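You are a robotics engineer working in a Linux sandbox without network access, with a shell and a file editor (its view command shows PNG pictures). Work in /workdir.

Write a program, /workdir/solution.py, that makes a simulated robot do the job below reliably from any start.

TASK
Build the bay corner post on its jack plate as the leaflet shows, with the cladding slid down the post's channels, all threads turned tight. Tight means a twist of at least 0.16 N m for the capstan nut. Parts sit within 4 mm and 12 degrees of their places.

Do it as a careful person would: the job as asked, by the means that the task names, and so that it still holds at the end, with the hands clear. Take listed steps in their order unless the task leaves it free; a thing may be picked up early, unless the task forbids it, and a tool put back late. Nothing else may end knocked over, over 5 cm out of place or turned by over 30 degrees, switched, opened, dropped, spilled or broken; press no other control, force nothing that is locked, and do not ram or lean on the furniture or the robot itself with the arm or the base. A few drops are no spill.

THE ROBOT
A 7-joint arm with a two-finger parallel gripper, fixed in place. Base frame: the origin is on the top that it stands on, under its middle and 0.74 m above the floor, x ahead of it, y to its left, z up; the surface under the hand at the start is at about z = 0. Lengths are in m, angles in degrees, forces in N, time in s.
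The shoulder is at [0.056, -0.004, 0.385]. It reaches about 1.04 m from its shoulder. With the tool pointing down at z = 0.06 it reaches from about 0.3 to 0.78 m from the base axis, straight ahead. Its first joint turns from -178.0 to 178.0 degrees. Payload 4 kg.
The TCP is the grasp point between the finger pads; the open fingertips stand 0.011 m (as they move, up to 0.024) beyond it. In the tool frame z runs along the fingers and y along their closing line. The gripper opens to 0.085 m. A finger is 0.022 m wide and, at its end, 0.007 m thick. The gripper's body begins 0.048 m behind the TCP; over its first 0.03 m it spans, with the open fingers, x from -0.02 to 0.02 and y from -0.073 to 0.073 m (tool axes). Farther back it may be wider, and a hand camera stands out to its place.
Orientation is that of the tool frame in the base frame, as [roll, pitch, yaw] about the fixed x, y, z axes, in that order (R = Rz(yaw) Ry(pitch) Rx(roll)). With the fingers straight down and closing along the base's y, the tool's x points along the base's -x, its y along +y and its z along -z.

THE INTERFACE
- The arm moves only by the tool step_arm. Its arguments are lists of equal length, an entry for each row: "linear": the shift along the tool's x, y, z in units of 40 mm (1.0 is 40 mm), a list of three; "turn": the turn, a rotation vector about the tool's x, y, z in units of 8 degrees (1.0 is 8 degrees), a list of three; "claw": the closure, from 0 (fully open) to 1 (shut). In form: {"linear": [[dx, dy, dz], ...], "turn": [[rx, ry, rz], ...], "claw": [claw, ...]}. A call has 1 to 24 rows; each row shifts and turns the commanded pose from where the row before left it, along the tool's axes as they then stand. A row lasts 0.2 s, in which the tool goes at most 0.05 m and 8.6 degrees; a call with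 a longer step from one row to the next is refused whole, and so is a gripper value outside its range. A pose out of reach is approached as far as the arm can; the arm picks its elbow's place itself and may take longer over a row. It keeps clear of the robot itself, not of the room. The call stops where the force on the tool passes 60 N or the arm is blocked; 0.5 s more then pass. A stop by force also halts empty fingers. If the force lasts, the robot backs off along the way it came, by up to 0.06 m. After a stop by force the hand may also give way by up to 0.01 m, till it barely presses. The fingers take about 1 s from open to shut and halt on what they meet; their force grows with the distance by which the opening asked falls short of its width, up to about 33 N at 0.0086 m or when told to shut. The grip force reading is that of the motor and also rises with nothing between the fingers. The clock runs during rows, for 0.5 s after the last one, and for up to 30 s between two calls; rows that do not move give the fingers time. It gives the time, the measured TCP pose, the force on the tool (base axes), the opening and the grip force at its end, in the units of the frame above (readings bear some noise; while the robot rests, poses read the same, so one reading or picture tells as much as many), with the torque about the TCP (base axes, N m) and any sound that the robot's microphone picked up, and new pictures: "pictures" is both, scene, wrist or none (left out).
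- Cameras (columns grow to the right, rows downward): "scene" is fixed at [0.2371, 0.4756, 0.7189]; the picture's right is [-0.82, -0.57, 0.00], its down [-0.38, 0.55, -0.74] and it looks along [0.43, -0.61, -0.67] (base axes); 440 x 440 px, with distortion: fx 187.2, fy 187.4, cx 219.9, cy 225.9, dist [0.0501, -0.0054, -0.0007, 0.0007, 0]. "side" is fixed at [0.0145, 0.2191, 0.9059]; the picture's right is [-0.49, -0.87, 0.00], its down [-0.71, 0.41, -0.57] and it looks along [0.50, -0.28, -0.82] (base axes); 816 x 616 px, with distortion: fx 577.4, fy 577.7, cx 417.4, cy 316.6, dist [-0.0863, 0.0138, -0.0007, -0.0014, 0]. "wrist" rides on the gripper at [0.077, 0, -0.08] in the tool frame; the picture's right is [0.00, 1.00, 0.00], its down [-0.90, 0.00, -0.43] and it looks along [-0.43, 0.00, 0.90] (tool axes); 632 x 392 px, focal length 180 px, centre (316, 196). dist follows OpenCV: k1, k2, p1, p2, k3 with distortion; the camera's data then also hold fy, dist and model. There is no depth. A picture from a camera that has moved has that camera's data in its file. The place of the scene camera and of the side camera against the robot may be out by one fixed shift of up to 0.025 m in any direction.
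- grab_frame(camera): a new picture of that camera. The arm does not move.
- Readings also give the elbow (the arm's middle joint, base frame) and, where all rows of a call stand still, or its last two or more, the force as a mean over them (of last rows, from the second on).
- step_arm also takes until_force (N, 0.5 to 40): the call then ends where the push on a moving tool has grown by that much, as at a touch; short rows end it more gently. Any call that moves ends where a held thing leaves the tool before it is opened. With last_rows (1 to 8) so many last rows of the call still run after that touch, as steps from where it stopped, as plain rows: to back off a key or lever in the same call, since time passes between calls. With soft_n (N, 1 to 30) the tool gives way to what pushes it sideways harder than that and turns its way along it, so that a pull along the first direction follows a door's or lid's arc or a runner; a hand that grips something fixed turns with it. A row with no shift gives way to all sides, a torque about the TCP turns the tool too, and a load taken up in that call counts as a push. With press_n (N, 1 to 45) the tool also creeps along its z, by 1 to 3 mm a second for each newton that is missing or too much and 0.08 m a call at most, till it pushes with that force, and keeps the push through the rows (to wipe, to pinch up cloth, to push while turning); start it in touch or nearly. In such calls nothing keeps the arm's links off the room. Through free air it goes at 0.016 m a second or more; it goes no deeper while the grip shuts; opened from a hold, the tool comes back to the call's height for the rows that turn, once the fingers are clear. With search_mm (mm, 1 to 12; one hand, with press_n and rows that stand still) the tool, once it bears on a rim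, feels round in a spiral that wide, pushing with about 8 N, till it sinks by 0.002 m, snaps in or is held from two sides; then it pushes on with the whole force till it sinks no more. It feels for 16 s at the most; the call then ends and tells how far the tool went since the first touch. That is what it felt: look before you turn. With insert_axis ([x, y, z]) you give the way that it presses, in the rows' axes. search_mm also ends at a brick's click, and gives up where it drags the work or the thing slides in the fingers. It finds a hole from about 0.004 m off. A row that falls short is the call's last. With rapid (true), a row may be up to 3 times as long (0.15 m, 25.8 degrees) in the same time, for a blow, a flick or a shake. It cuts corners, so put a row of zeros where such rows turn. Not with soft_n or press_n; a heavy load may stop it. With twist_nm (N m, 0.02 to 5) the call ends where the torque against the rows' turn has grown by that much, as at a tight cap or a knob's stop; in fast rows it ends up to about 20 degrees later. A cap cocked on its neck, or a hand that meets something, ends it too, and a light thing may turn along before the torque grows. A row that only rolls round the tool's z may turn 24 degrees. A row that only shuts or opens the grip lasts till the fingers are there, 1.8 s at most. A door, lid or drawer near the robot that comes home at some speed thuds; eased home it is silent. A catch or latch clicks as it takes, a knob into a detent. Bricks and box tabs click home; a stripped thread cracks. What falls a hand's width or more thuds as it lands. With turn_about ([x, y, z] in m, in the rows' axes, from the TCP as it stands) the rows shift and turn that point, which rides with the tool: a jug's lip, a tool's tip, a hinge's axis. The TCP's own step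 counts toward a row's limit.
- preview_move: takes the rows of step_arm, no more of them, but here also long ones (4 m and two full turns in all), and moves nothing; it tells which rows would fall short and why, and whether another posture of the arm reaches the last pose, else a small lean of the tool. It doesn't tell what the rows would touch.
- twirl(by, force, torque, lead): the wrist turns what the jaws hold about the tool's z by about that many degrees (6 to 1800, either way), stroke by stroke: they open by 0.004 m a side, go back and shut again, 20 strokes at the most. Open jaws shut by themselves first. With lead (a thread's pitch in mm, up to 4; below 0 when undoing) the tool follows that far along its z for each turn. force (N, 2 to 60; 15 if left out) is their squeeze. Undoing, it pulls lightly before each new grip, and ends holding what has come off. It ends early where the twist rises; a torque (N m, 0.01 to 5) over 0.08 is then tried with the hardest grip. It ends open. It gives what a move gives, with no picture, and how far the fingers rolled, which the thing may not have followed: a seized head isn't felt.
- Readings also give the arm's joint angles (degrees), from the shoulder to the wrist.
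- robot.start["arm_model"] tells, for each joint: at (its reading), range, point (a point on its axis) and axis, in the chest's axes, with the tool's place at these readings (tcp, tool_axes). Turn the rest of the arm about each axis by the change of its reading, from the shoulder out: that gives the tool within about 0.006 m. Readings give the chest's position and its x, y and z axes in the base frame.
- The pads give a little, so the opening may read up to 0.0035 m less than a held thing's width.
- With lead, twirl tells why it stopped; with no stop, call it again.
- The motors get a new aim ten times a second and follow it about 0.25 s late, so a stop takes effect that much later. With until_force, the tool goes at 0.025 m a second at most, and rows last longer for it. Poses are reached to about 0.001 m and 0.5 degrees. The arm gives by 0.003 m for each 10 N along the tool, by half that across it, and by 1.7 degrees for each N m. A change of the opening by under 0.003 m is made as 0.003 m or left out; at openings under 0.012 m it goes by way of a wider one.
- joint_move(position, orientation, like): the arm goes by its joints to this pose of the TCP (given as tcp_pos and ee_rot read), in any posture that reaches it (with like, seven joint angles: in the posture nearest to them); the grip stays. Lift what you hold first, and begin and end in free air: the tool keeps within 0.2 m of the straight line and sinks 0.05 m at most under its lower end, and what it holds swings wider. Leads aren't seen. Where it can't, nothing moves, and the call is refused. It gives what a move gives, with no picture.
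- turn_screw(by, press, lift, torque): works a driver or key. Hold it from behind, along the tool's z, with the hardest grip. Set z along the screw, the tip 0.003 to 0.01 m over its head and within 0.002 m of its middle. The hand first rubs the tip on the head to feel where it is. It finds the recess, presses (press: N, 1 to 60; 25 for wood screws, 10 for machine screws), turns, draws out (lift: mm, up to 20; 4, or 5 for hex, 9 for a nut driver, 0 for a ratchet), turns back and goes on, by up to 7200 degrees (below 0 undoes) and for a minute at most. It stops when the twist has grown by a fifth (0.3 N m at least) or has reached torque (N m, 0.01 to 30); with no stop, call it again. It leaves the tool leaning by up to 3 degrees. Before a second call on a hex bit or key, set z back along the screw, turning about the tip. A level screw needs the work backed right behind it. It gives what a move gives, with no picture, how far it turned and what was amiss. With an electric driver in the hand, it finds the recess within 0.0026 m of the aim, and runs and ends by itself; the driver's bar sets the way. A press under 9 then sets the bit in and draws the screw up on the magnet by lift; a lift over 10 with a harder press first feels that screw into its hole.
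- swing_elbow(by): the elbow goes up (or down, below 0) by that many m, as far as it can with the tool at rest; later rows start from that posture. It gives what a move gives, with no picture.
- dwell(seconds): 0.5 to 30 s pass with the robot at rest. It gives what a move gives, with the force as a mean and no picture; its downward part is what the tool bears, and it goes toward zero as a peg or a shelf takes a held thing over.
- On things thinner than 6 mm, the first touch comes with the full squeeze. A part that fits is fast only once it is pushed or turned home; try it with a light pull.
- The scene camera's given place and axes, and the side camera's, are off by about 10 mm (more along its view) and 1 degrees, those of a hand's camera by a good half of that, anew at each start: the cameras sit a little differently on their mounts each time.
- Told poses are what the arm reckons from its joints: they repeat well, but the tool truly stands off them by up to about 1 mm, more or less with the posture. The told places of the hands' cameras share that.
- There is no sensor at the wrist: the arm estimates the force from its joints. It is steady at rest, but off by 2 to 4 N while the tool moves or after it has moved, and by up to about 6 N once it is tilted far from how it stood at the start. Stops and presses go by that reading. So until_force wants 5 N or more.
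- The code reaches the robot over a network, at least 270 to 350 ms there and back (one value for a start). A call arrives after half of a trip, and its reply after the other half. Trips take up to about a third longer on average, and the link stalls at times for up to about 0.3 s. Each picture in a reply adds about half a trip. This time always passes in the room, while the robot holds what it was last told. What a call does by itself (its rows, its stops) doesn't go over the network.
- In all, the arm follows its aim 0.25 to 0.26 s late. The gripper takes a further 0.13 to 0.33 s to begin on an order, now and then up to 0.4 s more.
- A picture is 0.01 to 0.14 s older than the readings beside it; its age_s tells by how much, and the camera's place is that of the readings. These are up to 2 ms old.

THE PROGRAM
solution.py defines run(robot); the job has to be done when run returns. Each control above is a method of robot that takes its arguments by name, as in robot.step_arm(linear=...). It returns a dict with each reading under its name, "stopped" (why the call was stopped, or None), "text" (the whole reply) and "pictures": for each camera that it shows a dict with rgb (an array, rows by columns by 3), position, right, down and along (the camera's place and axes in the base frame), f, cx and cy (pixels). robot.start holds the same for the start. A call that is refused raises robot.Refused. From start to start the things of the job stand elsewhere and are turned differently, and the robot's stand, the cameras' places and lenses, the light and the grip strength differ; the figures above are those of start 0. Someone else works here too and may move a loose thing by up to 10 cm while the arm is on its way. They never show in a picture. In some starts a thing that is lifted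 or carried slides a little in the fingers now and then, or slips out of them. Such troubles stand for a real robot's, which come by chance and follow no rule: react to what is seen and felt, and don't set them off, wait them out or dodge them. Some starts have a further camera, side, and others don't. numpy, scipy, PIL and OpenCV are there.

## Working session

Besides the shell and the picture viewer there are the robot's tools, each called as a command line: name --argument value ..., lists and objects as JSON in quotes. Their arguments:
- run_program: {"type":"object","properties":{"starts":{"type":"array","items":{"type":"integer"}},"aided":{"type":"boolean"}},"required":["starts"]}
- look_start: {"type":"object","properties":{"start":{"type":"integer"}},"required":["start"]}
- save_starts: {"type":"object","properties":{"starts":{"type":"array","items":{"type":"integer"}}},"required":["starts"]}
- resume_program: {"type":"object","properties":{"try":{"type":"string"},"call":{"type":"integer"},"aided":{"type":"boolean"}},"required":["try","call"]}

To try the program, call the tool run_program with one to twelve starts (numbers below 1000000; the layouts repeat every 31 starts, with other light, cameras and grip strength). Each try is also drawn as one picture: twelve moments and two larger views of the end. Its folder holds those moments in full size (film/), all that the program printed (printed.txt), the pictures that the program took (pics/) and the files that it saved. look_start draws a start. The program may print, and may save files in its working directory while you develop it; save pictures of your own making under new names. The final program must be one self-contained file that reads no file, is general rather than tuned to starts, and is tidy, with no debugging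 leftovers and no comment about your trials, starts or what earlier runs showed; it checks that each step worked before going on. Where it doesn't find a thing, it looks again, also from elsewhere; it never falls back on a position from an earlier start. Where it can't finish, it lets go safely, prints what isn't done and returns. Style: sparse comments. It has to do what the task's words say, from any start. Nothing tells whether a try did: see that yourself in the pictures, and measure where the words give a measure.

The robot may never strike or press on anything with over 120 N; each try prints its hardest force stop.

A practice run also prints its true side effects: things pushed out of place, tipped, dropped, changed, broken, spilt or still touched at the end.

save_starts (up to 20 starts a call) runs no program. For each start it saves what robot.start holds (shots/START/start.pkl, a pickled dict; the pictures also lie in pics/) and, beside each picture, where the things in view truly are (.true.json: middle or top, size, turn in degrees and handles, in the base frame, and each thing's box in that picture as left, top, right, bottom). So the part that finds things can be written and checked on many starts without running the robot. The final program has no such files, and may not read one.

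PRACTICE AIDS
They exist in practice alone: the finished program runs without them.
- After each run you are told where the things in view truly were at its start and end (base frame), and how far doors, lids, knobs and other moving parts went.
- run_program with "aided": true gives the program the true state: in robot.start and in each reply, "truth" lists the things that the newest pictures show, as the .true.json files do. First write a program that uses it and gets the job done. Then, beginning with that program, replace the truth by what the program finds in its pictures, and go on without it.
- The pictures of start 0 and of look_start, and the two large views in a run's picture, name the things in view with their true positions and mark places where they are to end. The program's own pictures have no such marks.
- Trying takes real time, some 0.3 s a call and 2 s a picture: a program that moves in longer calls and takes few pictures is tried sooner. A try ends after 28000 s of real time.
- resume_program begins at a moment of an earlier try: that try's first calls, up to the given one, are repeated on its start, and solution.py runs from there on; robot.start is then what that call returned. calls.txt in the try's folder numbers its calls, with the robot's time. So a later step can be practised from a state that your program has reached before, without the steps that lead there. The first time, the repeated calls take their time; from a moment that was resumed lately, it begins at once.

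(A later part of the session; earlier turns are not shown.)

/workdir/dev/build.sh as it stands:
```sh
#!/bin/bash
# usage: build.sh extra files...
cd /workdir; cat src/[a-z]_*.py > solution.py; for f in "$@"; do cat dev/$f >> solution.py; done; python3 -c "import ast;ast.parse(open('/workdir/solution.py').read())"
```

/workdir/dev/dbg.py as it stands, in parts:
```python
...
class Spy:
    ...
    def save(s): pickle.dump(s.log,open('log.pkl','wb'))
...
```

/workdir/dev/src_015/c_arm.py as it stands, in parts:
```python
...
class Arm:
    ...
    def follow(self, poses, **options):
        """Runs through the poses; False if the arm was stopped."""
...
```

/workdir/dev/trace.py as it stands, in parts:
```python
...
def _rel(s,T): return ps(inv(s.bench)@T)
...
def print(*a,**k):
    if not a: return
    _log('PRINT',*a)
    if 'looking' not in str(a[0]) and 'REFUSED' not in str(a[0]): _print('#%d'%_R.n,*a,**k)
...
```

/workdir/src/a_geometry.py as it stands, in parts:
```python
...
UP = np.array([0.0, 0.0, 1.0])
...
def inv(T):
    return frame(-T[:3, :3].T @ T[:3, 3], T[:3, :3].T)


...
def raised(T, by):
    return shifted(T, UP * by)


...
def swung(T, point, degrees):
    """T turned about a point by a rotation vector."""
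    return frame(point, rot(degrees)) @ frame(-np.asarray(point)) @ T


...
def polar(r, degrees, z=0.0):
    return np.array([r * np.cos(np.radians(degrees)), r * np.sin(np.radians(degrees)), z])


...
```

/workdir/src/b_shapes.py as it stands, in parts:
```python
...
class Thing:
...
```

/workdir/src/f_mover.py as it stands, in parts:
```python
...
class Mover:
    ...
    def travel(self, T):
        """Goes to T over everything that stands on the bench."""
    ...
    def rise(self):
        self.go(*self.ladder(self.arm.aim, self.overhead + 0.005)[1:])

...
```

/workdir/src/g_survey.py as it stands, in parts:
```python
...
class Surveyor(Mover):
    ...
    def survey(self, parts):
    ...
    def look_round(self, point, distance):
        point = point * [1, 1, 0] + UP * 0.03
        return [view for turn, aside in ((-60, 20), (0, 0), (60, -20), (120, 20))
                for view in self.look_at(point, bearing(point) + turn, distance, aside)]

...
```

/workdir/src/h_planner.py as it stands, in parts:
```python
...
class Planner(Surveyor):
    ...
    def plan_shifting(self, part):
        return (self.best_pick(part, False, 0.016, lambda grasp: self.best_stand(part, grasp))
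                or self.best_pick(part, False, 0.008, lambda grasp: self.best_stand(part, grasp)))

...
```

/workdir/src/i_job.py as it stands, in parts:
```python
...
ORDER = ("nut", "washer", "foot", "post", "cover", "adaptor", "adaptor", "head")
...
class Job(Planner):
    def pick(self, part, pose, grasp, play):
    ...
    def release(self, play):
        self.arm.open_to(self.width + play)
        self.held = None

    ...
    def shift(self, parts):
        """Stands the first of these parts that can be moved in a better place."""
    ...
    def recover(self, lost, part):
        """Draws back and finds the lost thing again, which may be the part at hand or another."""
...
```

```bash
cd /workdir; cat src/g_survey.py src/h_planner.py
```

```text
# ---------------------------------------------------------------- surveying the bench

class Surveyor(Mover):
    SURE, LIKELY, FAINT = 0.5, 0.38, 0.22

    def survey(self, parts):
        self.arm.open_to(0.085)
        self.rise()
        views = self.find_plate()
        self.find_leaflet(views)
        self.overhead = self.OVERHEAD
        views += self.calibrate()
        self.find_leaflet(views)
        self.seek_all(sorted(parts, key=lambda p: list(COLOURS).index(p.kind)), views)
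        # Lying rib up, an adaptor has the edges of one leg of the cover; only its lighter colour tells them apart.
        cover = next(part for part in parts if part.kind == "cover")
        others = self.others(cover)
        shade = tint(self.eye, cover, best_views(self.eye, cover, views, others), others)[2]
        for part in parts:
            if part.kind == "adaptor":
                part.dimmest_lying = shade + 0.55

    def find_plate(self):
        for azimuth in (15, -35, 60, -80):
            centre = polar(0.44, azimuth)
            views = (self.look_at(centre, azimuth - 90, 0.52) + self.look_at(centre, azimuth, 0.52)
                     + self.look_at(polar(0.74, azimuth), azimuth, 0.58, leans=(40, 50)))
            found = ranked(pair for view in views for pair in
                           Chart(self.eye, [view], frame(centre), 0.42, 0.46).propose("plate", *rests("plate"), 1))
            if found and found[0][0] > 0.35:
                self.plate = Thing("plate", found[0][1])
                self.fixed.append(self.plate)
                return views
        raise Trouble("the jack plate was not found")

    def find_leaflet(self, views):
        """The leaflet stands behind the plate, and so tells which way round the post is built."""
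        shape, centre = SHAPES["leaflet"], self.plate.pose[:3, 3]
        for turn in (90, -90, 180, None):
            found = []
            for side in range(0, 360, 90):
                bench = spun(self.plate.pose, side)
                chart = Chart(self.eye, views, bench @ frame([0, 0.33, 0]), 0.42, 0.2, 0.005)
                pose = next(chart.propose("leaflet", *rests("leaflet"), 1, yaws=range(-20, 21, 2)))[1]
                fits = ranked(self.eye.search(shape, [pose], [view], 0.04, 0.004)[::-1] for view in views)
                found.append((np.mean([score for score, _ in fits[:(len(fits) + 1) // 2]]), bench, fits[0][1]))
            best, second = ranked(found)[:2]
            if best[0] > max(0.55, second[0] + 0.1):
                self.bench = self.plate.pose = best[1]
                pose = self.eye.fit(shape, best[2], views, [8, 8, 0.5, 0.1, 0.1, 2], reaches=(5, 3, 2, 1.5))[0]
                self.fixed[2:] = [Thing("leaflet", pose)]
                return
            if turn is not None:
                views += self.look_at(centre, bearing(centre) + turn, 0.55)
        raise Trouble("the leaflet was not found")

    def calibrate(self):
        centre, views = self.plate.pose[:3, 3], []
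        for shift in (0, 30, -30):
            for turn, aside in ((-140, 25), (-70, -25), (0, 0), (70, 25), (140, -25)):
                views += self.look_at(centre, bearing(centre) + turn + shift, 0.26, aside)
            if self.eye.calibrate(self.plate, views):
                return views
        raise Trouble("the camera could not be calibrated")

    def scan(self, y, across=0):
        views = []
        for x in np.linspace(-0.38, 0.38, 5):
            point = apply(self.bench, [x, y, 0])
            heading = bearing(self.bench[:3, 0]) + across
            views += self.look_at(point, bearing(point) + wrap(heading - bearing(point), 180), 0.42)
        return views

    def look_round(self, point, distance):
        point = point * [1, 1, 0] + UP * 0.03
        return [view for turn, aside in ((-60, 20), (0, 0), (60, -20), (120, 20))
                for view in self.look_at(point, bearing(point) + turn, distance, aside)]

    def plausible(self, part, found):
        """Of these finds, best first, those that do not reach into anything else."""
        return ranked(pair for pair in found if all(t.distance(part.shape, pair[1]) > -0.004 for t in self.others()))

    def candidates(self, part, chart, lifts, count):
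        others = self.others()
        return ranked(judge(self.eye, part, pose, chart.views, others) for rest in rests(part.kind, lifts)
                      for _, pose in chart.propose(part.kind, rest, count, others))

    def inspect(self, part, guess):
        """The best match for a part near this guess, however it lies, from close views."""
        point = apply(guess, part.shape.middle)
        views, others, found = self.look_round(point, 0.24), self.others(), []
        if views:
            chart = Chart(self.eye, views, frame(point * [1, 1, 0]), 0.11, 0.11)
            found = self.candidates(part, chart, LOW, 2)
            if found[0][0] < 0.7 or not self.plausible(part, found[:1]):
                guesses = [P for _, pose in found[:3] for P in leanings(self.eye, part.shape, pose, views, others)]
                guesses += [pose for _, pose in found[:3] + self.candidates(part, chart, HIGH, 1)[:3]]
                found += [judge(self.eye, part, P, views, others, ASKEW, (5, 3, 2, 1.5, 1.2, 1.2)) for P in guesses]
        return (self.plausible(part, found) + [(0.0, guess)])[0]

    def seek(self, part, chart, lifts):
        """Looks for a part on the chart, and makes sure of doubtful finds from close by."""
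        best, tried = (self.LIKELY, None), []
        for merit, pose in self.candidates(part, chart, lifts, 2 if lifts else 6):
            point = apply(pose, part.shape.middle)
            if merit < self.FAINT or len(tried) == 2 or best[0] > self.SURE + 0.1 * bool(lifts):
                break
            if all(norm(point - p) > 0.05 for p in tried):
                tried.append(point)
                best = ranked([best, self.inspect(part, pose) if lifts or merit < self.SURE else (merit, pose)])[0]
        if best[1] is not None:
            part.pose = best[1]
            self.loose.append(part)
        return best[1] is not None

    def seek_all(self, parts, views, lifts=()):
        for y, across, lifts in ((0.02, 0, lifts), (0.14, 90, lifts), (-0.2, 0, LOW), (0.05, 90, HIGH)):
            views += self.scan(y, across)
            chart = Chart(self.eye, views, self.bench @ frame([0, -0.02, 0]), 0.64, 0.42)
            parts = [part for part in parts if not self.seek(part, chart, lifts)]
            if not parts:
                return
        raise Trouble("not found: " + ", ".join(part.kind for part in parts))

    def confirm(self, part, views, span=0.006):
        """Updates a part's place from the views; False if they show that it isn't there."""
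        others, turns = self.others(part), (0, -4, 4) if PERIOD[part.kind] else (0,)
        views = best_views(self.eye, part, views, others)
        if sum(map(len, self.eye.sights(part.shape, part.pose, views, others))) < 30:
            return True
        poses = [swung(part.pose, part.middle, UP * turn) for turn in turns]
        pose = self.eye.search(part.shape, poses, views, span, 0.001, others)[0]
        merit, pose = judge(self.eye, part, pose, views, others)
        if merit > 0.3:
            part.pose = pose
        return merit > 0.3

    def in_plain_sight(self, part, view):
        camera = self.eye.camera(view)
        points = apply(part.pose, part.shape.core)
        clear = sample(view.clear(self.eye.mount), view.pixels(apply(inv(camera), points))[None])[0] > 0.9
        for other in self.others(part) + [self.held] * bool(self.held):
            clear &= ~other.hides(points, camera[:3, 3])
        return clear.mean() > 0.95 and norm(camera[:3, 3] - part.middle) < 0.36

    def strays(self, views, *skip):
        """The loose parts that these views should show, but don't."""
        seen = [(p, [v for v in views if self.in_plain_sight(p, v)]) for p in self.loose if p not in (self.held, *skip)]
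        return [part for part, showing in seen if showing and not self.confirm(part, showing)]

    def refind(self, part, views):
        """Finds a part that was moved or has fallen, and any others that went with it."""
        self.loose.remove(part)
        strays, missing = self.strays(views), []
        self.loose = [p for p in self.loose if p not in strays]
        for lost in sorted([part] + strays, key=lambda p: p.kind != "adaptor"):
            near = views if lost is part else self.look_round(lost.middle, 0.33)
            chart = Chart(self.eye, near, frame(lost.middle * [1, 1, 0]), 0.27, 0.27)
            if not (near and (self.seek(lost, chart, LOW) or self.seek(lost, chart, HIGH))):
                missing.append(lost)
        if missing:
            self.seek_all(missing, views, LOW)


# ---------------------------------------------------------------- choosing grasps

# The pose is the tool's in the part's frame; the last stretch of the way in, slide, runs along the fingers.
Grasp = namedtuple("Grasp", "pose width lean seats slide", defaults=(0, False, 0.0))

# In mm: the height of the grasp, how far up the pads it lies, and the lowest place for the fingertips.
GRIP_HEIGHTS = {"nut": (9, 6, 3), "washer": (4.5, 3, 1.5), "foot": (15, 8, 7), "head": (32, 7, 25),
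                "post": (95, 16, 0), "cover": (97, 14, 0), "adaptor": (97, 14, 0)}
# x, y, heading, width, and how far the pads may reach past (x, y) along the heading.
PINCHES = {"nut": [(0, 0, h, 44, 99) for h in range(0, 180, 15)],
           "washer": [(0, 0, h, 36, 99) for h in range(0, 180, 15)],
           "head": [(0, 0, h, 33.6, 99) for h in range(0, 180, 15)],
           "foot": [(0, 0, 0, 33, 99), (0, 0, 90, 33, 99)],
           "post": [(0, 0, 0, 54, 99), (0, 0, 90, 54, 99), (0, 0, 45, 56.5, 99), (0, 0, 135, 56.5, 99)],
           "cover": [(27.5, 5.25, 180, 64.5, 13.5), (5.25, 27.5, 270, 64.5, 13.5),
                     (32.5, -20, 90, 10, 9.5), (-20, 32.5, 0, 10, 9.5)],
           "adaptor": [(37, 0, 180, 54, 8), (35.25, 20, 270, 15.5, 9.5), (35.25, -20, 90, 15.5, 9.5)]}
# In mm: the height at which a part meets what it goes onto, and that at which it comes to rest.
SEAT_HEIGHTS = {"nut": (59, 26), "washer": (59, 32), "foot": (59, 40), "post": (70, 45), "cover": (155, 45),
                "adaptor": (155, 45), "head": (155, 137)}


def pad_outline(width):
    reach = finger_reach(width)
    return np.array([[x, 0, reach - d] for d in np.arange(0, 0.04, 0.002) for x in (-0.011, 0.011)])


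def pinch_pose(kind, pinch, lean, deeper):
    """The tool's pose in a part's frame."""
    x, y, heading, width, bound = pinch
    height, depth, floor = GRIP_HEIGHTS[kind]
    spot, outline = np.array([x, y, height - deeper]) * MM, pad_outline(width * MM)
    corner = -0.009 * np.clip(lean / 45, -1, 1) if floor else 0
    T = hand_pose([0, 0, 0], heading, lean)
    T = shifted(T, spot - apply(T, [corner, 0, outline[0, 2] - depth * MM]))
    T = raised(T, max(0, floor * MM - apply(T, outline)[:, 2].min()))
    pad = apply(T, outline)
    past = (pad[pad[:, 2] < 0.112] - spot) @ polar(1, heading)
    return T if lean < -30 else shifted(T, -polar(max(0, past.max() - bound * MM), heading))


@lru_cache(None)
def grasps(kind):
    """All grasps of a part; those marked with seats will also do for putting it in place."""
    part, tall, found = Thing(kind, frame()), kind in PROFILES, []
    leans = range(-70, 71, 10) if tall else range(-50, 51, 10)
    for pinch, lean, deeper, turn in itertools.product(PINCHES[kind], leans, (0, 22), (0, 180)):
        T, width = spun(pinch_pose(kind, pinch, lean, deeper), turn), pinch[3]
        if deeper and not (tall and abs(lean) >= 30):
            continue
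        if min(part.distance(hand_shape(round(width) + gap), T) for gap in (3, 16)) > 0.0005:
            seats = (abs(lean) <= (0 if kind == "nut" else 30) and not deeper and width > 20
                     and not (turn and PERIOD[kind] == 360) and not (kind == "post" and pinch[2] % 90))
            found.append(Grasp(T, width * MM, abs(lean) - deeper / 2, seats))
    return found + (end_grasps() if kind == "cover" else [])


def end_grasps():
    """For the cover with its ridge up: the pads' corners take a leg's wall at the open end."""
    found = []
    for (spot, heading), lean, turn in itertools.product((([32.5, 18, 102.5], 270), ([18, 32.5, 102.5], 180)),
                                                         (45, 52), (0, 180)):
        T = hand_pose([0, 0, 0], heading, lean)
        T = shifted(T, np.multiply(spot, MM) - apply(T, [-0.011, 0, finger_reach(0.01)]))
        found.append(Grasp(spun(T, turn), 0.01, 120, False, 0.03))
    return found


def bite(shape, grasp):
    """The area in square mm over which the worse of the two pads bears on a part."""
    x, d = np.mgrid[-10:11:2, 1:38:2].reshape(2, -1) * MM
    pads = [np.c_[x, np.full_like(x, side * (grasp.width / 2 - MM)), finger_reach(grasp.width) - d] for side in (1, -1)]
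    return 4 * min(np.sum(shape.distance(apply(grasp.pose, pad)) < 0.0005) for pad in pads)


def either_end(part):
    """A profile's pose, and for one that lies also the same with its ends exchanged."""
    if tilt(part.pose) < 45 or part.kind not in PROFILES:
        return [part.pose]
    return [part.pose, part.pose @ swung(frame(), [0, 0, 0.055], polar(180, 45 if part.kind == "cover" else 0))]


class Planner(Surveyor):
    def __init__(self, robot):
        super().__init__(robot)
        self.missed = []

    def base(self, part):
        kind = {"nut": "plate", "washer": "plate", "foot": "plate", "post": "foot"}.get(part.kind, "post")
        return next(t for t in self.fixed + self.built if t.kind == kind)

    def seat(self, part, turn):
        """Where a part comes to rest, at this turn against the bench."""
        base, yaw = self.base(part).pose, bearing(self.bench[:3, 0])
        yaw += wrap(bearing(base[:3, 0]) - yaw, 90) + turn
        return frame([*base[:2, 3], SEAT_HEIGHTS[part.kind][1] * MM], rot_z(yaw))

    def turns(self, part):
        if part.kind == "adaptor":
            taken = [bearing((inv(self.bench) @ t.pose)[:3, 0]) for t in self.built if t.kind == "adaptor"]
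            return [turn for turn in (0, 90) if all(abs(turn - other) > 45 for other in taken)]
        return [180] if part.kind == "cover" else range(0, 360, PERIOD[part.kind] or 30)

    def strain(self, T):
        """How awkward a pose is for the arm; infinite out of reach."""
        q = self.kin.solve(T)
        return np.inf if q is None else abs(q[6]) / 180 + abs(q[2]) / 20 + max(0, 35 - q[3]) / 10

    def way_in(self, T, gap, close, skip=(), slide=0.0):
        """The least room on the way down to T; negative if the hand would brush one of the close things."""
        poses = [T] * bool(slide) + self.ladder(backed(T, slide), self.overhead + 0.005)
        hand = hand_shape(round(gap / MM))
        if self.lowest(poses[-1]) < self.overhead or any(t.distance(hand, P) < 0 for t in close for P in poses):
            return -1.0
        return min(self.room(raised(P, 0.003), gap, [*close, *skip], None if i else self.kin.solve(P))
                   for i, P in enumerate(poses))

    def reaches(self, part, seating):
        """The grasps that the arm can reach, easiest first: cost, the part's pose and the grasp."""
        found = []
        for pose, grasp in itertools.product(either_end(part), grasps(part.kind)):
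            T = pose @ grasp.pose
            if T[2, 2] > -0.3 or abs(T[2, 1]) > (0.8 if grasp.slide else 0.45) or (seating and not grasp.seats):
                continue
            hands = [hand_shape(round(grasp.width / MM) + play) for play in (0, 16)]
            lack = max(0, 0.0015 - min(apply(T, hand.corners)[:, 2].min() for hand in hands))
            upward = UP - T[2, 1] * T[:3, 1]
            T = shifted(T, upward / upward[2] * lack)
            grasp = grasp._replace(pose=inv(pose) @ T)
            misses = sum(np.all(np.less(apart(T, before), (0.02, 25))) for before in self.missed)
            cost = (grasp.lean + 180 - tilt(T)) / 16 + self.strain(T) + 3 * misses
            if np.isfinite(cost) and bite(part.shape, grasp) > (150 if lack > 0.003 else 30):
                found.append((cost, pose, grasp))
        return sorted(found, key=lambda option: option[0])

    def best_pick(self, part, seating, play, onward):
        """The cheapest free grasp for which onward(grasp) gives a cost and a goal."""
        on_stack = norm((part.pose - self.plate.pose)[:2, 3]) < 0.01 and tilt(part.pose) < 20
        best, close = (np.inf, None), [part] + self.built * bool(on_stack)
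        for cost, pose, grasp in self.reaches(part, seating):
            if cost > best[0]:
                break
            room = self.way_in(pose @ grasp.pose, grasp.width + play, close, slide=grasp.slide)
            if room > play / 4:
                extra, goal = onward(grasp)
                cost += extra + max(0, 0.015 - room) * 200
                if cost < best[0]:
                    best = (cost, (pose, grasp, play, goal))
        return best[1]

    def best_seat(self, part, grasp):
        gap, stroke = grasp.width + 0.01, np.subtract(*SEAT_HEIGHTS[part.kind]) * MM + 0.03
        seats = {turn: self.seat(part, turn) @ grasp.pose for turn in self.turns(part)}
        for cost, turn in sorted((max(self.strain(T), self.strain(raised(T, stroke))), t) for t, T in seats.items()):
            if np.isfinite(cost) and self.way_in(seats[turn], gap, self.built, [part, self.plate]) > 0.005:
                return cost, turn
        return np.inf, None

    def free_spots(self, part):
        """Places on the bench within easy reach and with room around them, best first."""
        spots = np.array([polar(r, a, 0.003) for r in (0.38, 0.45, 0.52, 0.59) for a in range(-70, 71, 7)])
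        x, y, _ = apply(inv(self.bench), spots).T
        room = np.min([t.shape.distance(apply(inv(t.pose), spots)) for t in self.others(part)], axis=0)
        worth = np.minimum(room, 0.12) - 0.03 * norm(spots - part.middle) - 0.1 * np.abs(norm(spots) - 0.48)
        good = (room > 0.06) & (np.abs(x) < 0.5) & (y > -0.26) & (y < 0.12) & (np.hypot(x, y) > 0.17)
        return [spots[i] * [1, 1, 0] for i in np.argsort(-worth) if good[i]][:4]

    def best_stand(self, part, grasp):
        """Where to stand a part so that it can be taken again for seating."""
        again = [g for g in grasps(part.kind) if g.seats and g.lean == 0][:4]
        for spot in self.free_spots(part):
            poses = [frame(spot, rot_z(yaw)) @ frame(-part.shape.middle * [1, 1, 0]) for yaw in range(0, 360, 20)]
            costs = [self.strain(P @ grasp.pose) + min(self.strain(P @ g.pose) for g in again) for P in poses]
            for i in np.argsort(costs)[:6]:
                T, stood = poses[i] @ grasp.pose, Thing(part.kind, poses[i])
                if (np.isfinite(costs[i]) and self.way_in(T, grasp.width + 0.008, [stood], [part]) > 0.016
                        and apply(T, hand_shape(round(grasp.width / MM) + 16).corners)[:, 2].min() > 0.0005):
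                    return costs[i], poses[i]
        return np.inf, None

    def plan_seating(self, part):
        return self.best_pick(part, True, 0.016, lambda grasp: self.best_seat(part, grasp))

    def plan_shifting(self, part):
        return (self.best_pick(part, False, 0.016, lambda grasp: self.best_stand(part, grasp))
                or self.best_pick(part, False, 0.008, lambda grasp: self.best_stand(part, grasp)))

    def in_the_way(self, part):
        """Loose parts on the plate, or where the hand sweeps as it turns the nut."""
        seat, hand = self.seat(part, 0), hand_shape(70)
        sweep = [(part.shape, seat)]
        if part.kind == "nut":
            sweep += [(hand, raised(spun(seat, a), -0.012) @ pinch_pose("nut", PINCHES["nut"][0], 0, 0))
                      for a in range(0, 360, 15)]
        return [t for t in self.loose if t is not part and min(t.distance(*body) for body in sweep) < 0.005]
```

```bash
cd /workdir; cat src/i_job.py; cat dev/dbg.py dev/trace.py dev/chaos.py
```

```text
# ---------------------------------------------------------------- the job

ORDER = ("nut", "washer", "foot", "post", "cover", "adaptor", "adaptor", "head")
TIGHT_NUT = 0.014


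class Job(Planner):
    def pick(self, part, pose, grasp, play):
        arm, part.pose = self.arm, pose
        self.missed.append(pose @ grasp.pose)
        arm.open_to(grasp.width + play)
        entry = backed(grasp.pose, grasp.slide)
        self.travel(self.ladder(part.pose @ entry, self.overhead + 0.005)[-1])
        for height in (part.corners[:, 2].max() + 0.012, 0):
            view = self.picture()
            if not self.confirm(part, [view], 0.012):
                raise Lost(part, "has moved")
            for stray in self.strays([view], part):
                if norm(stray.middle - part.middle) < 0.25:
                    raise Lost(stray, "has moved")
            way = [P for P in self.ladder(part.pose @ entry, self.lowest(arm.aim)) if self.lowest(P) > height]
            self.go(*way[::-1] if height else ())
        for stop in [entry] * bool(grasp.slide) + [grasp.pose]:
            if not self.lower(part.pose @ stop, 10, 0.01):
                raise Lost(part, "is not free to be gripped")
            if not self.confirm(part, [self.picture()]):
                raise Lost(part, "has moved")
            arm.settle(part.pose @ stop)
        arm.open_to(0)
        if abs(arm.gap + 0.001 - grasp.width) > 0.004:
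            raise Lost(part, "is not between the fingers")
        self.held, self.grip, self.width = part, inv(arm.pose) @ part.pose, grasp.width
        self.came_from = part.pose
        self.missed.pop()

    def check_grip(self, view):
        """Measures how the held part sits in the fingers, where it may have slid down or swung."""
        part, tool, others = self.held, view.tool, self.others()
        pads, pose, across = apply(tool, [0, 0, 0.008]), tool @ self.grip, np.cross(UP, tool[:3, 1])

        def fit(guess):
            found, quality = self.eye.fit(part.shape, guess, [view], [2, 2, 1.5, 1.5, 1.5, 1.5], others, pivot=pads)
            slide = apply(found @ inv(pose), pads) - pads
            unlikely = np.clip(40 * (norm(slide * [1, 1, slide[2] > 0]) - 0.002), 0, 0.2)
            return quality - unlikely - 4 * norm(slide) - 0.004 * apart(found, pose)[1], found

        guesses, slid = [pose], [raised(swung(pose, pads, tool[:3, 1] * a), -0.008) for a in range(-24, 25, 2)]
        for width in (0.25, 1.2):
            found = [self.eye.search(part.shape, [P], [view], 0.013, 0.001, others, (UP, across * width)) for P in slid]
            guesses += [guess for _, guess in ranked(pair[::-1] for pair in found)[:2]]
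        merit, pose = ranked(map(fit, guesses))[0]
        if merit > 0.3:
            part.pose, self.grip = pose, inv(tool) @ pose

    def release(self, play):
        self.arm.open_to(self.width + play)
        self.held = None

    def stand(self, part, pose):
        """Stands the held part on the bench."""
        self.travel(self.ladder(pose @ inv(self.grip), self.overhead + 0.005)[-1])
        self.check_grip(self.picture())
        self.go(*self.ladder(raised(pose, 0.02) @ inv(self.grip), self.lowest(self.arm.aim))[::-1])
        self.check_grip(self.picture())
        self.go(raised(pose, 0.008) @ inv(self.grip))
        self.lower(raised(pose, -0.002) @ inv(self.grip), 6, 0.002)
        part.pose = pose
        self.release(0.016)
        self.rise()

    def track(self, base, views, others):
        """Updates the place of what a part goes onto. The stack turns freely on the stud."""
        for turns, least in (((0,), 0.42), (range(-40, 41, 2), 0.58)):
            poses = [spun(base.pose, turn) for turn in turns]
            guess, score = self.eye.search(base.shape, poses, views, 0.002, 0.0005, others)
            pose, quality = self.eye.fit(base.shape, guess, views, [1.5, 1.5, 0.3, 0.05, 0.05, 1.5], others)
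            if min(score, quality) > least:
                self.turn_stack(wrap(bearing(pose[:3, 0]) - bearing(base.pose[:3, 0])))
                base.pose = pose
                return

    def turn_stack(self, degrees):
        for thing in self.built:
            thing.pose = spun(thing.pose, degrees)

    def align(self, part, turn, offset):
        """Brings the held part just over its seat, judging both from the same pictures."""
        base, (mouth, rest) = self.base(part), np.array(SEAT_HEIGHTS[part.kind]) * MM
        for height in (0.012, 0.004):
            view = self.picture()
            self.check_grip(view)
            self.track(base, [view], self.others(base) + [part])
            aim = raised(self.seat(part, turn) @ frame(offset), mouth + height - rest) @ inv(self.grip)
            self.go(aim)
            self.arm.settle(aim, self.grip[:3, 3])

    def insert(self, part, turn):
        """Lowers the held part onto its seat; False if it won't go."""
        arm = self.arm
        mouth, rest = np.array(SEAT_HEIGHTS[part.kind]) * MM
        outward = np.array({"cover": [1, 1, 0], "adaptor": [1, 0, 0]}.get(part.kind, [0, 0, 0]))
        self.travel(raised(self.seat(part, turn), mouth + 0.025 - rest) @ inv(self.grip))
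        for x, y in ((0, 0), (0, 0), (0.8, 0), (-0.8, 0), (0, 1), (0, -1)):
            self.align(part, turn, (0.6 * outward + [x, y, 0]) * MM)
            for force in (8, 12, 16, 20):
                self.lower(raised(arm.aim, rest - 0.003 - (arm.aim @ self.grip)[2, 3]), force, 0.005)
                if part.pose[2, 3] < rest + 0.004:
                    return True
                if force > 8 and part.pose[2, 3] > mouth - 0.008:
                    break
            self.go(raised(arm.aim, mouth + 0.025 - part.pose[2, 3]), step=0.015)
        return False

    def skew(self, part):
        return wrap(bearing((inv(self.bench) @ part.pose)[:3, 0]), 90) if PERIOD[part.kind] else 0.0

    def square_up(self, part):
        """Turns the stack, by the part just set on it, back into line with the plate."""
        skew = self.skew(part)
        if abs(skew) > 4:
            turns = np.linspace(0, skew, 2 + int(abs(skew) / 2))[1:]
            self.go(*[swung(self.arm.aim, part.pose[:3, 3], -UP * turn) for turn in turns])
            self.turn_stack(-skew)

    def screw(self, nut):
        """Runs the nut down the stud till it is tight."""
        arm, top = self.arm, self.arm.pose[2, 3]
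        for _ in range(10):
            arm.read(self.robot.twirl(by=720, force=20, torque=0.3, lead=2.0))
            if "torque asked for" in (arm.stopped or ""):
                nut.pose = raised(nut.pose, arm.pose[2, 3] - top)
                return
        raise Trouble("the nut does not come tight")

    def nearest_seat(self, part):
        seat = min((self.seat(part, turn) for turn in self.turns(part)), key=lambda T: apart(T, part.pose)[1])
        if part.kind == "nut":
            seat[2, 3] = np.clip(part.pose[2, 3], TIGHT_NUT, seat[2, 3])
        return seat

    def sits(self, part):
        """Whether a part is on its seat, though the stack may be turned and the nut loose."""
        seat = self.nearest_seat(part)
        off = (part.pose - seat)[:3, 3]
        return norm(off[:2]) < 0.003 and abs(off[2]) < 0.0035 and tilt(part.pose) < 8 and apart(part.pose, seat)[1] < 45

    def look_back(self, part):
        """Draws back from the part that was just let go, and makes sure that it is on its seat."""
        others = self.others(part)
        self.go(raised(self.arm.aim, 0.04))
        views = [self.picture()]
        self.rise()
        for heading in (90, -90, None):
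            poses = [part.pose, self.nearest_seat(part)]
            guess, score = self.eye.search(part.shape, poses, views, 0.003, 0.001, others)
            pose, quality = self.eye.fit(part.shape, guess, views, [2, 2, 2, 0.5, 0.5, 2], others)
            if (score + quality) / 2 > 0.45:
                part.pose = pose
                if self.sits(part):
                    return
            if heading is not None:
                views += self.look_at(part.middle, bearing(part.middle) + heading, 0.2, 20)
        raise Lost(part, "is not on its seat")

    def shift(self, parts):
        """Stands the first of these parts that can be moved in a better place."""
        for part in parts:
            plan = self.plan_shifting(part)
            if plan:
                self.pick(part, *plan[:3])
                return self.stand(part, plan[3])
        raise Trouble(f"the {parts[0].kind} cannot be gripped")

    def put_back(self):
        part = self.held
        pose = self.best_stand(part, Grasp(inv(self.grip), self.width))[1]
        self.stand(part, self.came_from if pose is None else pose)

    def attempt(self, part):
        """Seats the part, or else does what makes that possible. True once it is seated."""
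        if part.kind != "nut" and self.sits(part) and abs(self.skew(part)) < 7:
            return True
        blockers = self.in_the_way(part)
        plan = None if blockers else self.plan_seating(part)
        if not plan:
            near = sorted((t for t in self.loose if norm(t.middle - part.middle) < 0.16),
                          key=lambda t: norm(t.middle - part.middle))
            self.shift(blockers or near)
            return False
        self.pick(part, *plan[:3])
        if not (self.sits(part) or self.insert(part, plan[3])):
            self.put_back()
            return False
        self.square_up(part)
        self.release(0.01)
        if part.kind == "nut":
            self.screw(part)
        self.look_back(part)
        return part.pose[2, 3] < TIGHT_NUT + 0.004 if part.kind == "nut" else abs(self.skew(part)) < 7

    def find_on_stack(self, part, views):
        """Looks for a part on its way into its seat; False if it isn't there."""
        base, others = self.base(part), self.others(part)
        self.track(base, views, self.others(base, part))
        mouth, rest = np.array(SEAT_HEIGHTS[part.kind]) * MM
        heights = np.arange(TIGHT_NUT if part.kind == "nut" else rest, mouth + 0.002, 0.002) - rest
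        turns = self.turns(part) if PERIOD[part.kind] == 360 else (0,)
        spins = range(-45, 45, 5) if part.kind == "foot" else (0,)
        poses = [raised(self.seat(part, turn + spin), h) for turn in turns for spin in spins for h in heights]
        guess = self.eye.search(part.shape, poses, views, 0.002, 0.001, others)[0]
        merit, pose = judge(self.eye, part, guess, views, others, [2, 2, 2, 2, 2, 2])
        if merit > self.SURE:
            part.pose = pose
        return merit > self.SURE

    def recover(self, lost, part):
        """Draws back and finds the lost thing again, which may be the part at hand or another."""
        arm = self.arm
        arm.open_to(arm.gap + 0.012)
        self.rise()
        arm.open_to(0.085)
        by_stack = lost is part and norm((lost.middle - self.plate.middle)[:2]) < 0.12
        views = self.look_round(lost.middle, 0.28 if by_stack else 0.33)
        if not (by_stack and views and self.find_on_stack(part, views)):
            self.refind(lost, views)

    def install(self, part):
        for _ in range(20):
            try:
                if self.attempt(part):
                    self.loose.remove(part)
                    self.built.append(part)
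                    return
            except Lost as lost:
                print(f"{lost}; looking for it")
                self.recover(lost.part, part)
        raise Trouble(f"the {part.kind} would not go into place")

    def withdraw(self):
        if self.held:
            self.put_back()
        self.arm.open_to(self.arm.gap + 0.01)
        self.go(*self.ladder(self.arm.aim, 0.24)[1:])


def run(robot):
    job, parts = Job(robot), [Thing(kind) for kind in ORDER]
    try:
        job.survey(parts)
        for part in parts:
            job.install(part)
        print("The post is built.")
    except (Trouble, robot.Refused) as trouble:
        print(f"Stopped: {trouble}. Not fitted:", ", ".join(p.kind for p in parts if p not in job.built))
    try:
        job.withdraw()
    except (Trouble, robot.Refused) as trouble:
        print(f"Could not withdraw: {trouble}")
import pickle, time
np.set_printoptions(precision=2,suppress=True,linewidth=220)
class Spy:
    def __init__(s,r): s.r=r; s.start=r.start; s.Refused=r.Refused; s.log=[('start',{},r.start)]; s.n=0
    def __getattr__(s,k):
        def f(**kw):
            s.n+=1
            if s.n==850: raise Trouble('DEV LIMIT')
            try: o=getattr(s.r,k)(**kw)
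            except s.Refused as e: s.log.append((k,kw,str(e))); print('REFUSED',k,kw,e); raise
            s.log.append((k,kw,o))
            return o
        return f
    def save(s): pickle.dump(s.log,open('log.pkl','wb'))
def show(a,tag=''):
    o=a.reply
    extra=[l for l in o['text'].split('\n') if l.split(':')[0] not in ('time','tcp_pos','ee_rot','wrist_force','wrist_torque','finger_gap','grasp_force','joint angles','elbow',"joints allow a turn about the tool's z of",'chest position','chest axes')]
    print('#%d'%a.robot.n,tag,'t',o['time'],'p',np.array(o['tcp_pos'])*1000,'F',o['wrist_force'],'T',o['wrist_torque'],'gap',o['finger_gap'],o['grasp_force'],'q3,7',o['joint angles'][2],o['joint angles'][6],extra or '')
def ps(T): return '%s tilt %s yaw %.2f'%(T[:3,3]*1000,np.degrees(T[:2,2]),bearing(T[:3,0]))
NAMES={'jack plate':'plate','capstan nut':'nut','thrust washer':'washer','post foot':'foot','corner post':'post','corner cover':'cover','frame adaptor':'adaptor','post head':'head','leaflet':'leaflet'}
def true_things(truth):
    out=[]
    for t in truth:
        k=NAMES.get(t['name'])
        if k is None: continue
        m=SHAPES[k].middle
        out.append(Thing(k,frame([*t['centre'][:2],t['foot_top_z'][0]],rot_z(t['yaw']))@frame([-m[0],-m[1],0])))
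    return out

def quiet():
    import sys
    sys.stdout=open('dbg.txt','w',buffering=1)

_run=run; _print=print
def _log(*a): _print(*a,file=_F)
def _wrap(cls,name,fmt):
    f=getattr(cls,name)
    def g(s,*a,**k):
        try: r=f(s,*a,**k)
        except Exception as e:
            _log('#%d'%_R.n,name,'RAISED',repr(e)); raise
        t=fmt(s,r,*a,**k)
        if t is not None: _log('#%d'%_R.n,name,t)
        return r
    setattr(cls,name,g)
def _rel(s,T): return ps(inv(s.bench)@T)
def _plan(s,r,p): return p.kind+(' none' if not r else ' lean %d w %d play %d goal %s'%(r[1].lean,r[1].width*1000,r[2]*1000,r[3] if np.ndim(r[3])==0 else _rel(s,r[3])))
def _arm(s): o=s.arm.reply; return 't %.0f z %.1f F %s gap %.1f stop %s'%(o['time'],o['tcp_pos'][2]*1000,o['wrist_force'],o['finger_gap']*1000,(s.arm.stopped or '')[:30])
def _err(p):
    for k,kw,o in _R.log[::-1]:
        if k=='grab_frame':
            c=[t for t in o.get('truth') or [] if NAMES.get(t['name'])==p.kind]
            if not c: return ''
            t=min(c,key=lambda t:norm(p.middle-t['centre']))
            return 'ERR %s tilt %.0f/%.0f'%(np.round((p.middle-t['centre'])*1000,1),tilt(p.pose),t.get('tilt',-1))
_wrap(Eye,'calibrate',lambda s,r,*a:'%s %s'%(r,ps(inv(NOMINAL_MOUNT)@s.mount)))
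_S=0
def _srch(s,r,*a,**k):
    global _S; _S=r[1]
_wrap(Eye,'search',_srch)
_wrap(Eye,'fit',lambda s,r,shape,pose,views,sigma,*a,**k:None if sigma[0] not in (1.5,2) or 'pivot' in k else '   %s q%.2f s%.2f d %s %s'%([n for n in SHAPES if SHAPES[n] is shape][0],r[1],_S,(apply(r[0],shape.middle)-apply(pose,shape.middle))*1000,rotvec(r[0][:3,:3]@pose[:3,:3].T)))
_wrap(Job,'find_leaflet',lambda s,r,v:'%d views %s'%(len(v),_rel(s,s.fixed[2].pose)))
_wrap(Job,'candidates',lambda s,r,k,c,l,n:'%s %s %s %s'%(k.kind,l,np.array([m for m,_ in r[:4]]),_rel(s,r[0][1])))
_wrap(Job,'inspect',lambda s,r,k,p:'%s %.2f %s %s'%(k.kind,r[0],_rel(s,r[1]),_err(Thing(k.kind,r[1]))))
_cg=Job.check_grip
def _cg2(s,v):
    global _Q
    _Q=[]; g=s.grip; _cg(s,v); d=inv(g)@s.grip
    _log('#%d'%_R.n,'   grip',s.held.kind,np.array(_Q),'d',(apply(s.grip,s.held.shape.middle)-apply(g,s.held.shape.middle))*1000,g[:3,:3]@rotvec(d[:3,:3]),_err(s.held))
Job.check_grip=_cg2; _Q=[]
_wrap(Eye,'fit',lambda s,r,*a,**k:_Q.append(r[1]))
_j=judge
def judge(*a,**k):
    global _M
    r=_j(*a,**k); _M=r[0]; return r
_wrap(Job,'confirm',lambda s,r,p,v,*a:None if r and _M>.5 else '  %s %s m%.2f %s'%(p.kind,r,_M,_err(p)))
_wrap(Job,'plan_seating',_plan); _wrap(Job,'plan_shifting',_plan)
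_wrap(Job,'pick',lambda s,r,p,*a:p.kind+' '+_arm(s))
_wrap(Job,'lower',lambda s,r,T,f,*a:None if f==10 and r else '  %d %s %s'%(f,_arm(s),s.held and 'part z %.1f'%(s.held.pose[2,3]*1000)))
_wrap(Job,'insert',lambda s,r,p,t:'%s %s %s'%(p.kind,r,_rel(s,p.pose)))
_wrap(Job,'screw',lambda s,r,p:_rel(s,p.pose)+' '+_arm(s))
_wrap(Job,'look_back',lambda s,r,p:'%s %s %s'%(p.kind,_rel(s,p.pose),_err(p)))
_wrap(Job,'find_on_stack',lambda s,r,p,v:'%s %s m%.2f %s %s'%(p.kind,r,_M,_rel(s,p.pose),_err(p)))
_wrap(Job,'turn_stack',lambda s,r,a:'%.1f'%a if abs(a)>2 else None)
_wrap(Job,'stand',lambda s,r,p,*a:p.kind)
_wrap(Job,'refind',lambda s,r,p,v:p.kind+' '+_rel(s,p.pose))
def print(*a,**k):
    if not a: return
    _log('PRINT',*a)
    if 'looking' not in str(a[0]) and 'REFUSED' not in str(a[0]): _print('#%d'%_R.n,*a,**k)
def run(robot):
    global _F,_R
    _F=open('dbg.txt','w',buffering=1); _R=Spy(robot)
    try: _run(_R)
    except Exception:
        import traceback; _log(traceback.format_exc()); raise
    finally: _R.save()

_rng=None; _done=set()
def _drop(s,how):
    _log('CHAOS',s.held.kind,how,_rel(s,s.arm.pose@s.grip))
    s.arm.open_to(s.width+0.02); s.arm.follow([raised(s.arm.aim,.0)]*3); s.arm.follow([raised(s.arm.aim,.02),raised(s.arm.aim,.04)]); s.arm.open_to(0); s.check_move()
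_ins=Job.insert
def _ins2(s,part,turn):
    global _rng
    if _rng is None: _rng=np.random.default_rng(int(abs(s.plate.pose[0,3])*1e7))
    if id(part) not in _done:
        _done.add(id(part)); u=_rng.random()
        mouth, rest = np.array(SEAT_HEIGHTS[part.kind]) * MM
        T=raised(s.seat(part, turn), mouth + 0.025 - rest) @ inv(s.grip)
        if u<.45:
            up,end,down=s.route(T); s.go(*up[1:]); q=s.arm.joints+(end-s.arm.joints)*_rng.uniform(.2,.85)
            P=raised(s.kin.forward(q)[0],.015); s.travel(P); s.go(P@frame(R=rot([_rng.uniform(-12,12),_rng.uniform(-25,25),0])))
            _drop(s,'travel')
        elif u<.6:
            s.travel(T); s.align(part,turn,np.zeros(3)); s.lower(raised(s.arm.aim,-.004-_rng.uniform(.3,.8)*(mouth-rest)),8,.005); _drop(s,'inside')
    return _ins(s,part,turn)
Job.insert=_ins2
```

```bash
cd /workdir; cat > dev/tent3.py <<'EOF'

def run(robot):
    global _F,_R
    _F=open('dbg.txt','w',buffering=1); _R=Spy(robot)
    try:
        j=Job(_R); parts=[Thing(k) for k in ORDER]; j.survey(parts); p=parts[4]; a=j.arm
        pl=j.plan_shifting(p); j.pick(p,*pl[:3]); G=pl[3]; d=G[:3,:3]@polar(1,225)
        G=raised(swung(G,G[:3,3],np.cross(UP,d)*42),.004); j.travel(G@inv(j.grip)); j.release(.02); a.follow([a.aim]*3); j.rise()
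        j.recover(p,parts[0]); print('cover',_rel(j,p.pose),np.degrees(np.arcsin(p.pose[2,:3])))
        for i in range(5):
            try:
                j.shift([p]); print('stood',_rel(j,p.pose)); j.look_round(p.middle,.3); break
            except Lost as e:
                print('lost',e); j.recover(p,parts[0])
    except Trouble as e: print('trouble',e)
    finally: _R.save()
EOF
dev/build.sh dbg.py trace.py tent3.py; cat dev/t22.py; (cd dev; timeout 500 python3 t22.py 0 2>&1 | tail -20)
```

```text
from lib import *
lay=pickle.load(open('lay.pkl','rb'))
class R:
    start=pickle.load(open('/workdir/shots/0/start.pkl','rb'))
t0=time.time()
for k in PINCHES: g=grasps(k); print(k,len(g),sum(x.seats for x in g),end=' | ')
print(time.time()-t0)
for s in sorted(lay)[int(sys.argv[1])::2]:
    j=Job(R); th=[Thing(*x) for x in lay[s]]; j.overhead=.14
    P=[t for t in th if t.kind=='plate']
    if not P: continue
    j.plate=P[0]; j.bench=P[0].pose; j.fixed+=[P[0]]+([t for t in th if t.kind=='leaflet'] or [Thing('leaflet',j.bench@frame([0,.225,0]))])
    j.loose=[t for t in th if t.kind in ORDER]; out=[]; t0=time.time()
    for p in sorted(j.loose,key=lambda t:ORDER.index(t.kind)):
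        b=j.in_the_way(p); plan=j.plan_seating(p); o=p.kind[:3]+('!blocked' if b else '')
        if not plan:
            pl=j.plan_shifting(p)
            if pl: o+=' SHIFT(l%d w%d)'%(pl[1].lean,pl[1].width*1000); p.pose=pl[3]; plan=j.plan_seating(p)
        o+=' %d'%plan[1].lean if plan else ' NONE'
        p.pose=j.seat(p,plan[3] if plan else j.turns(p)[0])
        if p.kind=='nut': p.pose[2,3]=.014
        j.loose.remove(p); j.built.append(p); out.append(o)
    print(s,', '.join(out),'%.0fs'%(time.time()-t0),flush=True)
nut 264 24 | washer 264 168 | head 264 168 | foot 44 28 | post 152 28 | cover 124 14 | adaptor 106 7 | 1.8617568016052246
0 nut 0, was 0, foo 0, pos 0, cov 10, ada 0, ada 20, hea 0 1s
2 nut SHIFT(l30 w44) 0, was 0, foo 0, pos 0, cov 0, ada 0, ada 0, hea 0 1s
4 nut 0, was 0, foo 0, pos 10, cov 0, ada 0, ada 0, hea 10 1s
6 nut 0, was 0, foo 30, pos 0, cov SHIFT(l19 w10) 0, ada 0, ada 0, hea 0 1s
8 nut 0, was 0, foo 0, pos 0, cov 10, ada 0, ada 0, hea 10 2s
10 nut!blocked 0, was 0, foo 0, pos 0, cov 0, ada 0, ada 0, hea 10 2s
12 nut 0, was 0, foo 0, pos 0, cov 10, ada 0, ada 20, hea 0 0s
16 nut 0, was 0, foo 0, pos 0, cov 0, ada 0, ada 0, hea 10 2s
18 nut SHIFT(l30 w44) 0, was 0, foo 0, pos 0, cov 0, ada 0, ada 0, hea 0 1s
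20 nut 0, was 0, foo 10, pos 0, cov 0, ada 0, ada 0, hea 0 2s
22 nut 0, was 0, foo 0, pos 0, cov 10, ada 0, ada 0, hea 10 1s
24 nut 0, was 0, foo 0, pos 0, cov 0, ada 0, ada 0, hea 0 2s
26 nut 0, was 0, foo 0, pos 0, cov 0, ada 0, ada 0, hea 20 1s
30 nut 0, was 0, foo 0, pos 0, cov 20, ada 0, ada 0, hea 10 1s
```

run_program --starts '[4,9]' --aided true

```text
start 4: the program ran to its end; ended at 299 s after 104 calls; force stops 0; side effects: none; picture: runs/022_start4/film.png
truly, at the start (base frame, m): thrust washer middle [0.441, 0.23, 0.004], turned -21.0 degrees; post foot middle [0.616, -0.039, 0.015], turned 23.0 degrees; corner post middle [0.76, 0.23, 0.055], turned -127.0 degrees; frame adaptor middle [0.539, -0.133, 0.055], turned 76.0 degrees; frame adaptor middle [0.462, -0.039, 0.055], turned 3.0 degrees; corner cover middle [0.704, 0.133, 0.055], turned -43.0 degrees; post head middle [0.301, -0.043, 0.02], turned -175.0 degrees; capstan nut middle [0.587, 0.205, 0.009], turned -120.0 degrees; leaflet middle [0.795, -0.109, 0.133], turned -136.0 degrees; jack plate middle [0.537, 0.099, 0.03], turned -135.0 degrees
truly, at the end (base frame, m): thrust washer middle [0.441, 0.23, 0.004], turned -21.0 degrees; post foot middle [0.616, -0.039, 0.015], turned 23.0 degrees; corner post middle [0.76, 0.23, 0.055], turned -127.0 degrees; frame adaptor middle [0.539, -0.133, 0.055], turned 76.0 degrees; frame adaptor middle [0.462, -0.039, 0.055], turned 3.0 degrees; corner cover middle [0.311, -0.216, 0.055], turned 150.0 degrees; post head middle [0.301, -0.043, 0.02], turned -175.0 degrees; capstan nut middle [0.587, 0.205, 0.009], turned -120.0 degrees
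#69 cover [291.68 127.95  -0.57] tilt [ 47.31 -32.31] yaw 54.85 [44.81 45.18 -0.83]
#96 stood [388.13  70.23   0.  ] tilt [0. 0.] yaw -165.02

start 9: the program ran to its end; ended at 116 s after 41 calls; force stops 0; side effects: none; picture: runs/022_start9/film.png
truly, at the start (base frame, m): thrust washer middle [0.541, -0.094, 0.004], turned -64.0 degrees; post foot middle [0.684, 0.075, 0.015], turned -56.0 degrees; corner post middle [0.887, 0.284, 0.055], turned -144.0 degrees; frame adaptor middle [0.378, 0.085, 0.055], turned 152.0 degrees; frame adaptor middle [0.51, 0.069, 0.055], turned -51.0 degrees; corner cover middle [0.644, 0.388, 0.055], turned -30.0 degrees; post head middle [0.368, -0.141, 0.02], turned 157.0 degrees; capstan nut middle [0.391, -0.017, 0.009], turned -145.0 degrees
truly, at the end (base frame, m): thrust washer middle [0.541, -0.094, 0.004], turned -64.0 degrees; post foot middle [0.684, 0.075, 0.015], turned -56.0 degrees; corner post middle [0.887, 0.284, 0.055], turned -144.0 degrees; frame adaptor middle [0.378, 0.085, 0.055], turned 152.0 degrees; frame adaptor middle [0.515, 0.057, 0.055], turned -86.0 degrees; corner cover middle [0.536, 0.139, 0.041], turned 45.0 degrees; post head middle [0.368, -0.141, 0.02], turned 157.0 degrees; capstan nut middle [0.391, -0.017, 0.009], turned -145.0 degrees; jack plate middle [0.608, 0.17, 0.03], turned -135.0 degrees
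#41 trouble the cover slipped out of the fingers
```

```bash
cd /workdir; (cd dev; timeout 500 python3 t22.py 1 2>&1 | tail -16); dev/build.sh dbg.py trace.py; awk 'length>120{print FILENAME": "FNR": "length}' src/*.py
```

```text
nut 264 24 | washer 264 168 | head 264 168 | foot 44 28 | post 152 28 | cover 124 14 | adaptor 106 7 | 1.843834400177002
1 nut 0, was 0, foo 0, pos 0, cov 20, ada 0, ada 20, hea 0 1s
3 nut SHIFT(l30 w44) 0, was 10, foo 0, pos 0, cov 0, ada 0, ada 0, hea 0 4s
5 nut SHIFT(l10 w44) 0, was 0, foo 0, pos 0, cov 0, ada 0, ada 0, hea 0 3s
7 nut 0, was 0, foo 0, pos 20, cov 0, ada 0, ada 0, hea 0 1s
19 nut SHIFT(l40 w44) 0, was 0, foo 20, pos 0, cov 0, ada 0, ada 0, hea 0 1s
23 nut 0, was 20, foo 0, pos 0, cov 0, ada 0, ada 20, hea 0 6s
25 nut 0, was 0, foo 0, pos 10, cov 0, ada 0, ada 0, hea 0 2s
27 nut SHIFT(l10 w44) 0, was 0, foo 0, pos 10, cov 10, ada 0, ada 0, hea 20 1s
src/d_eye.py: 57: 125
src/d_eye.py: 182: 122
src/d_eye.py: 185: 122
src/d_eye.py: 193: 121
src/e_finder.py: 96: 122
src/e_finder.py: 97: 121
```

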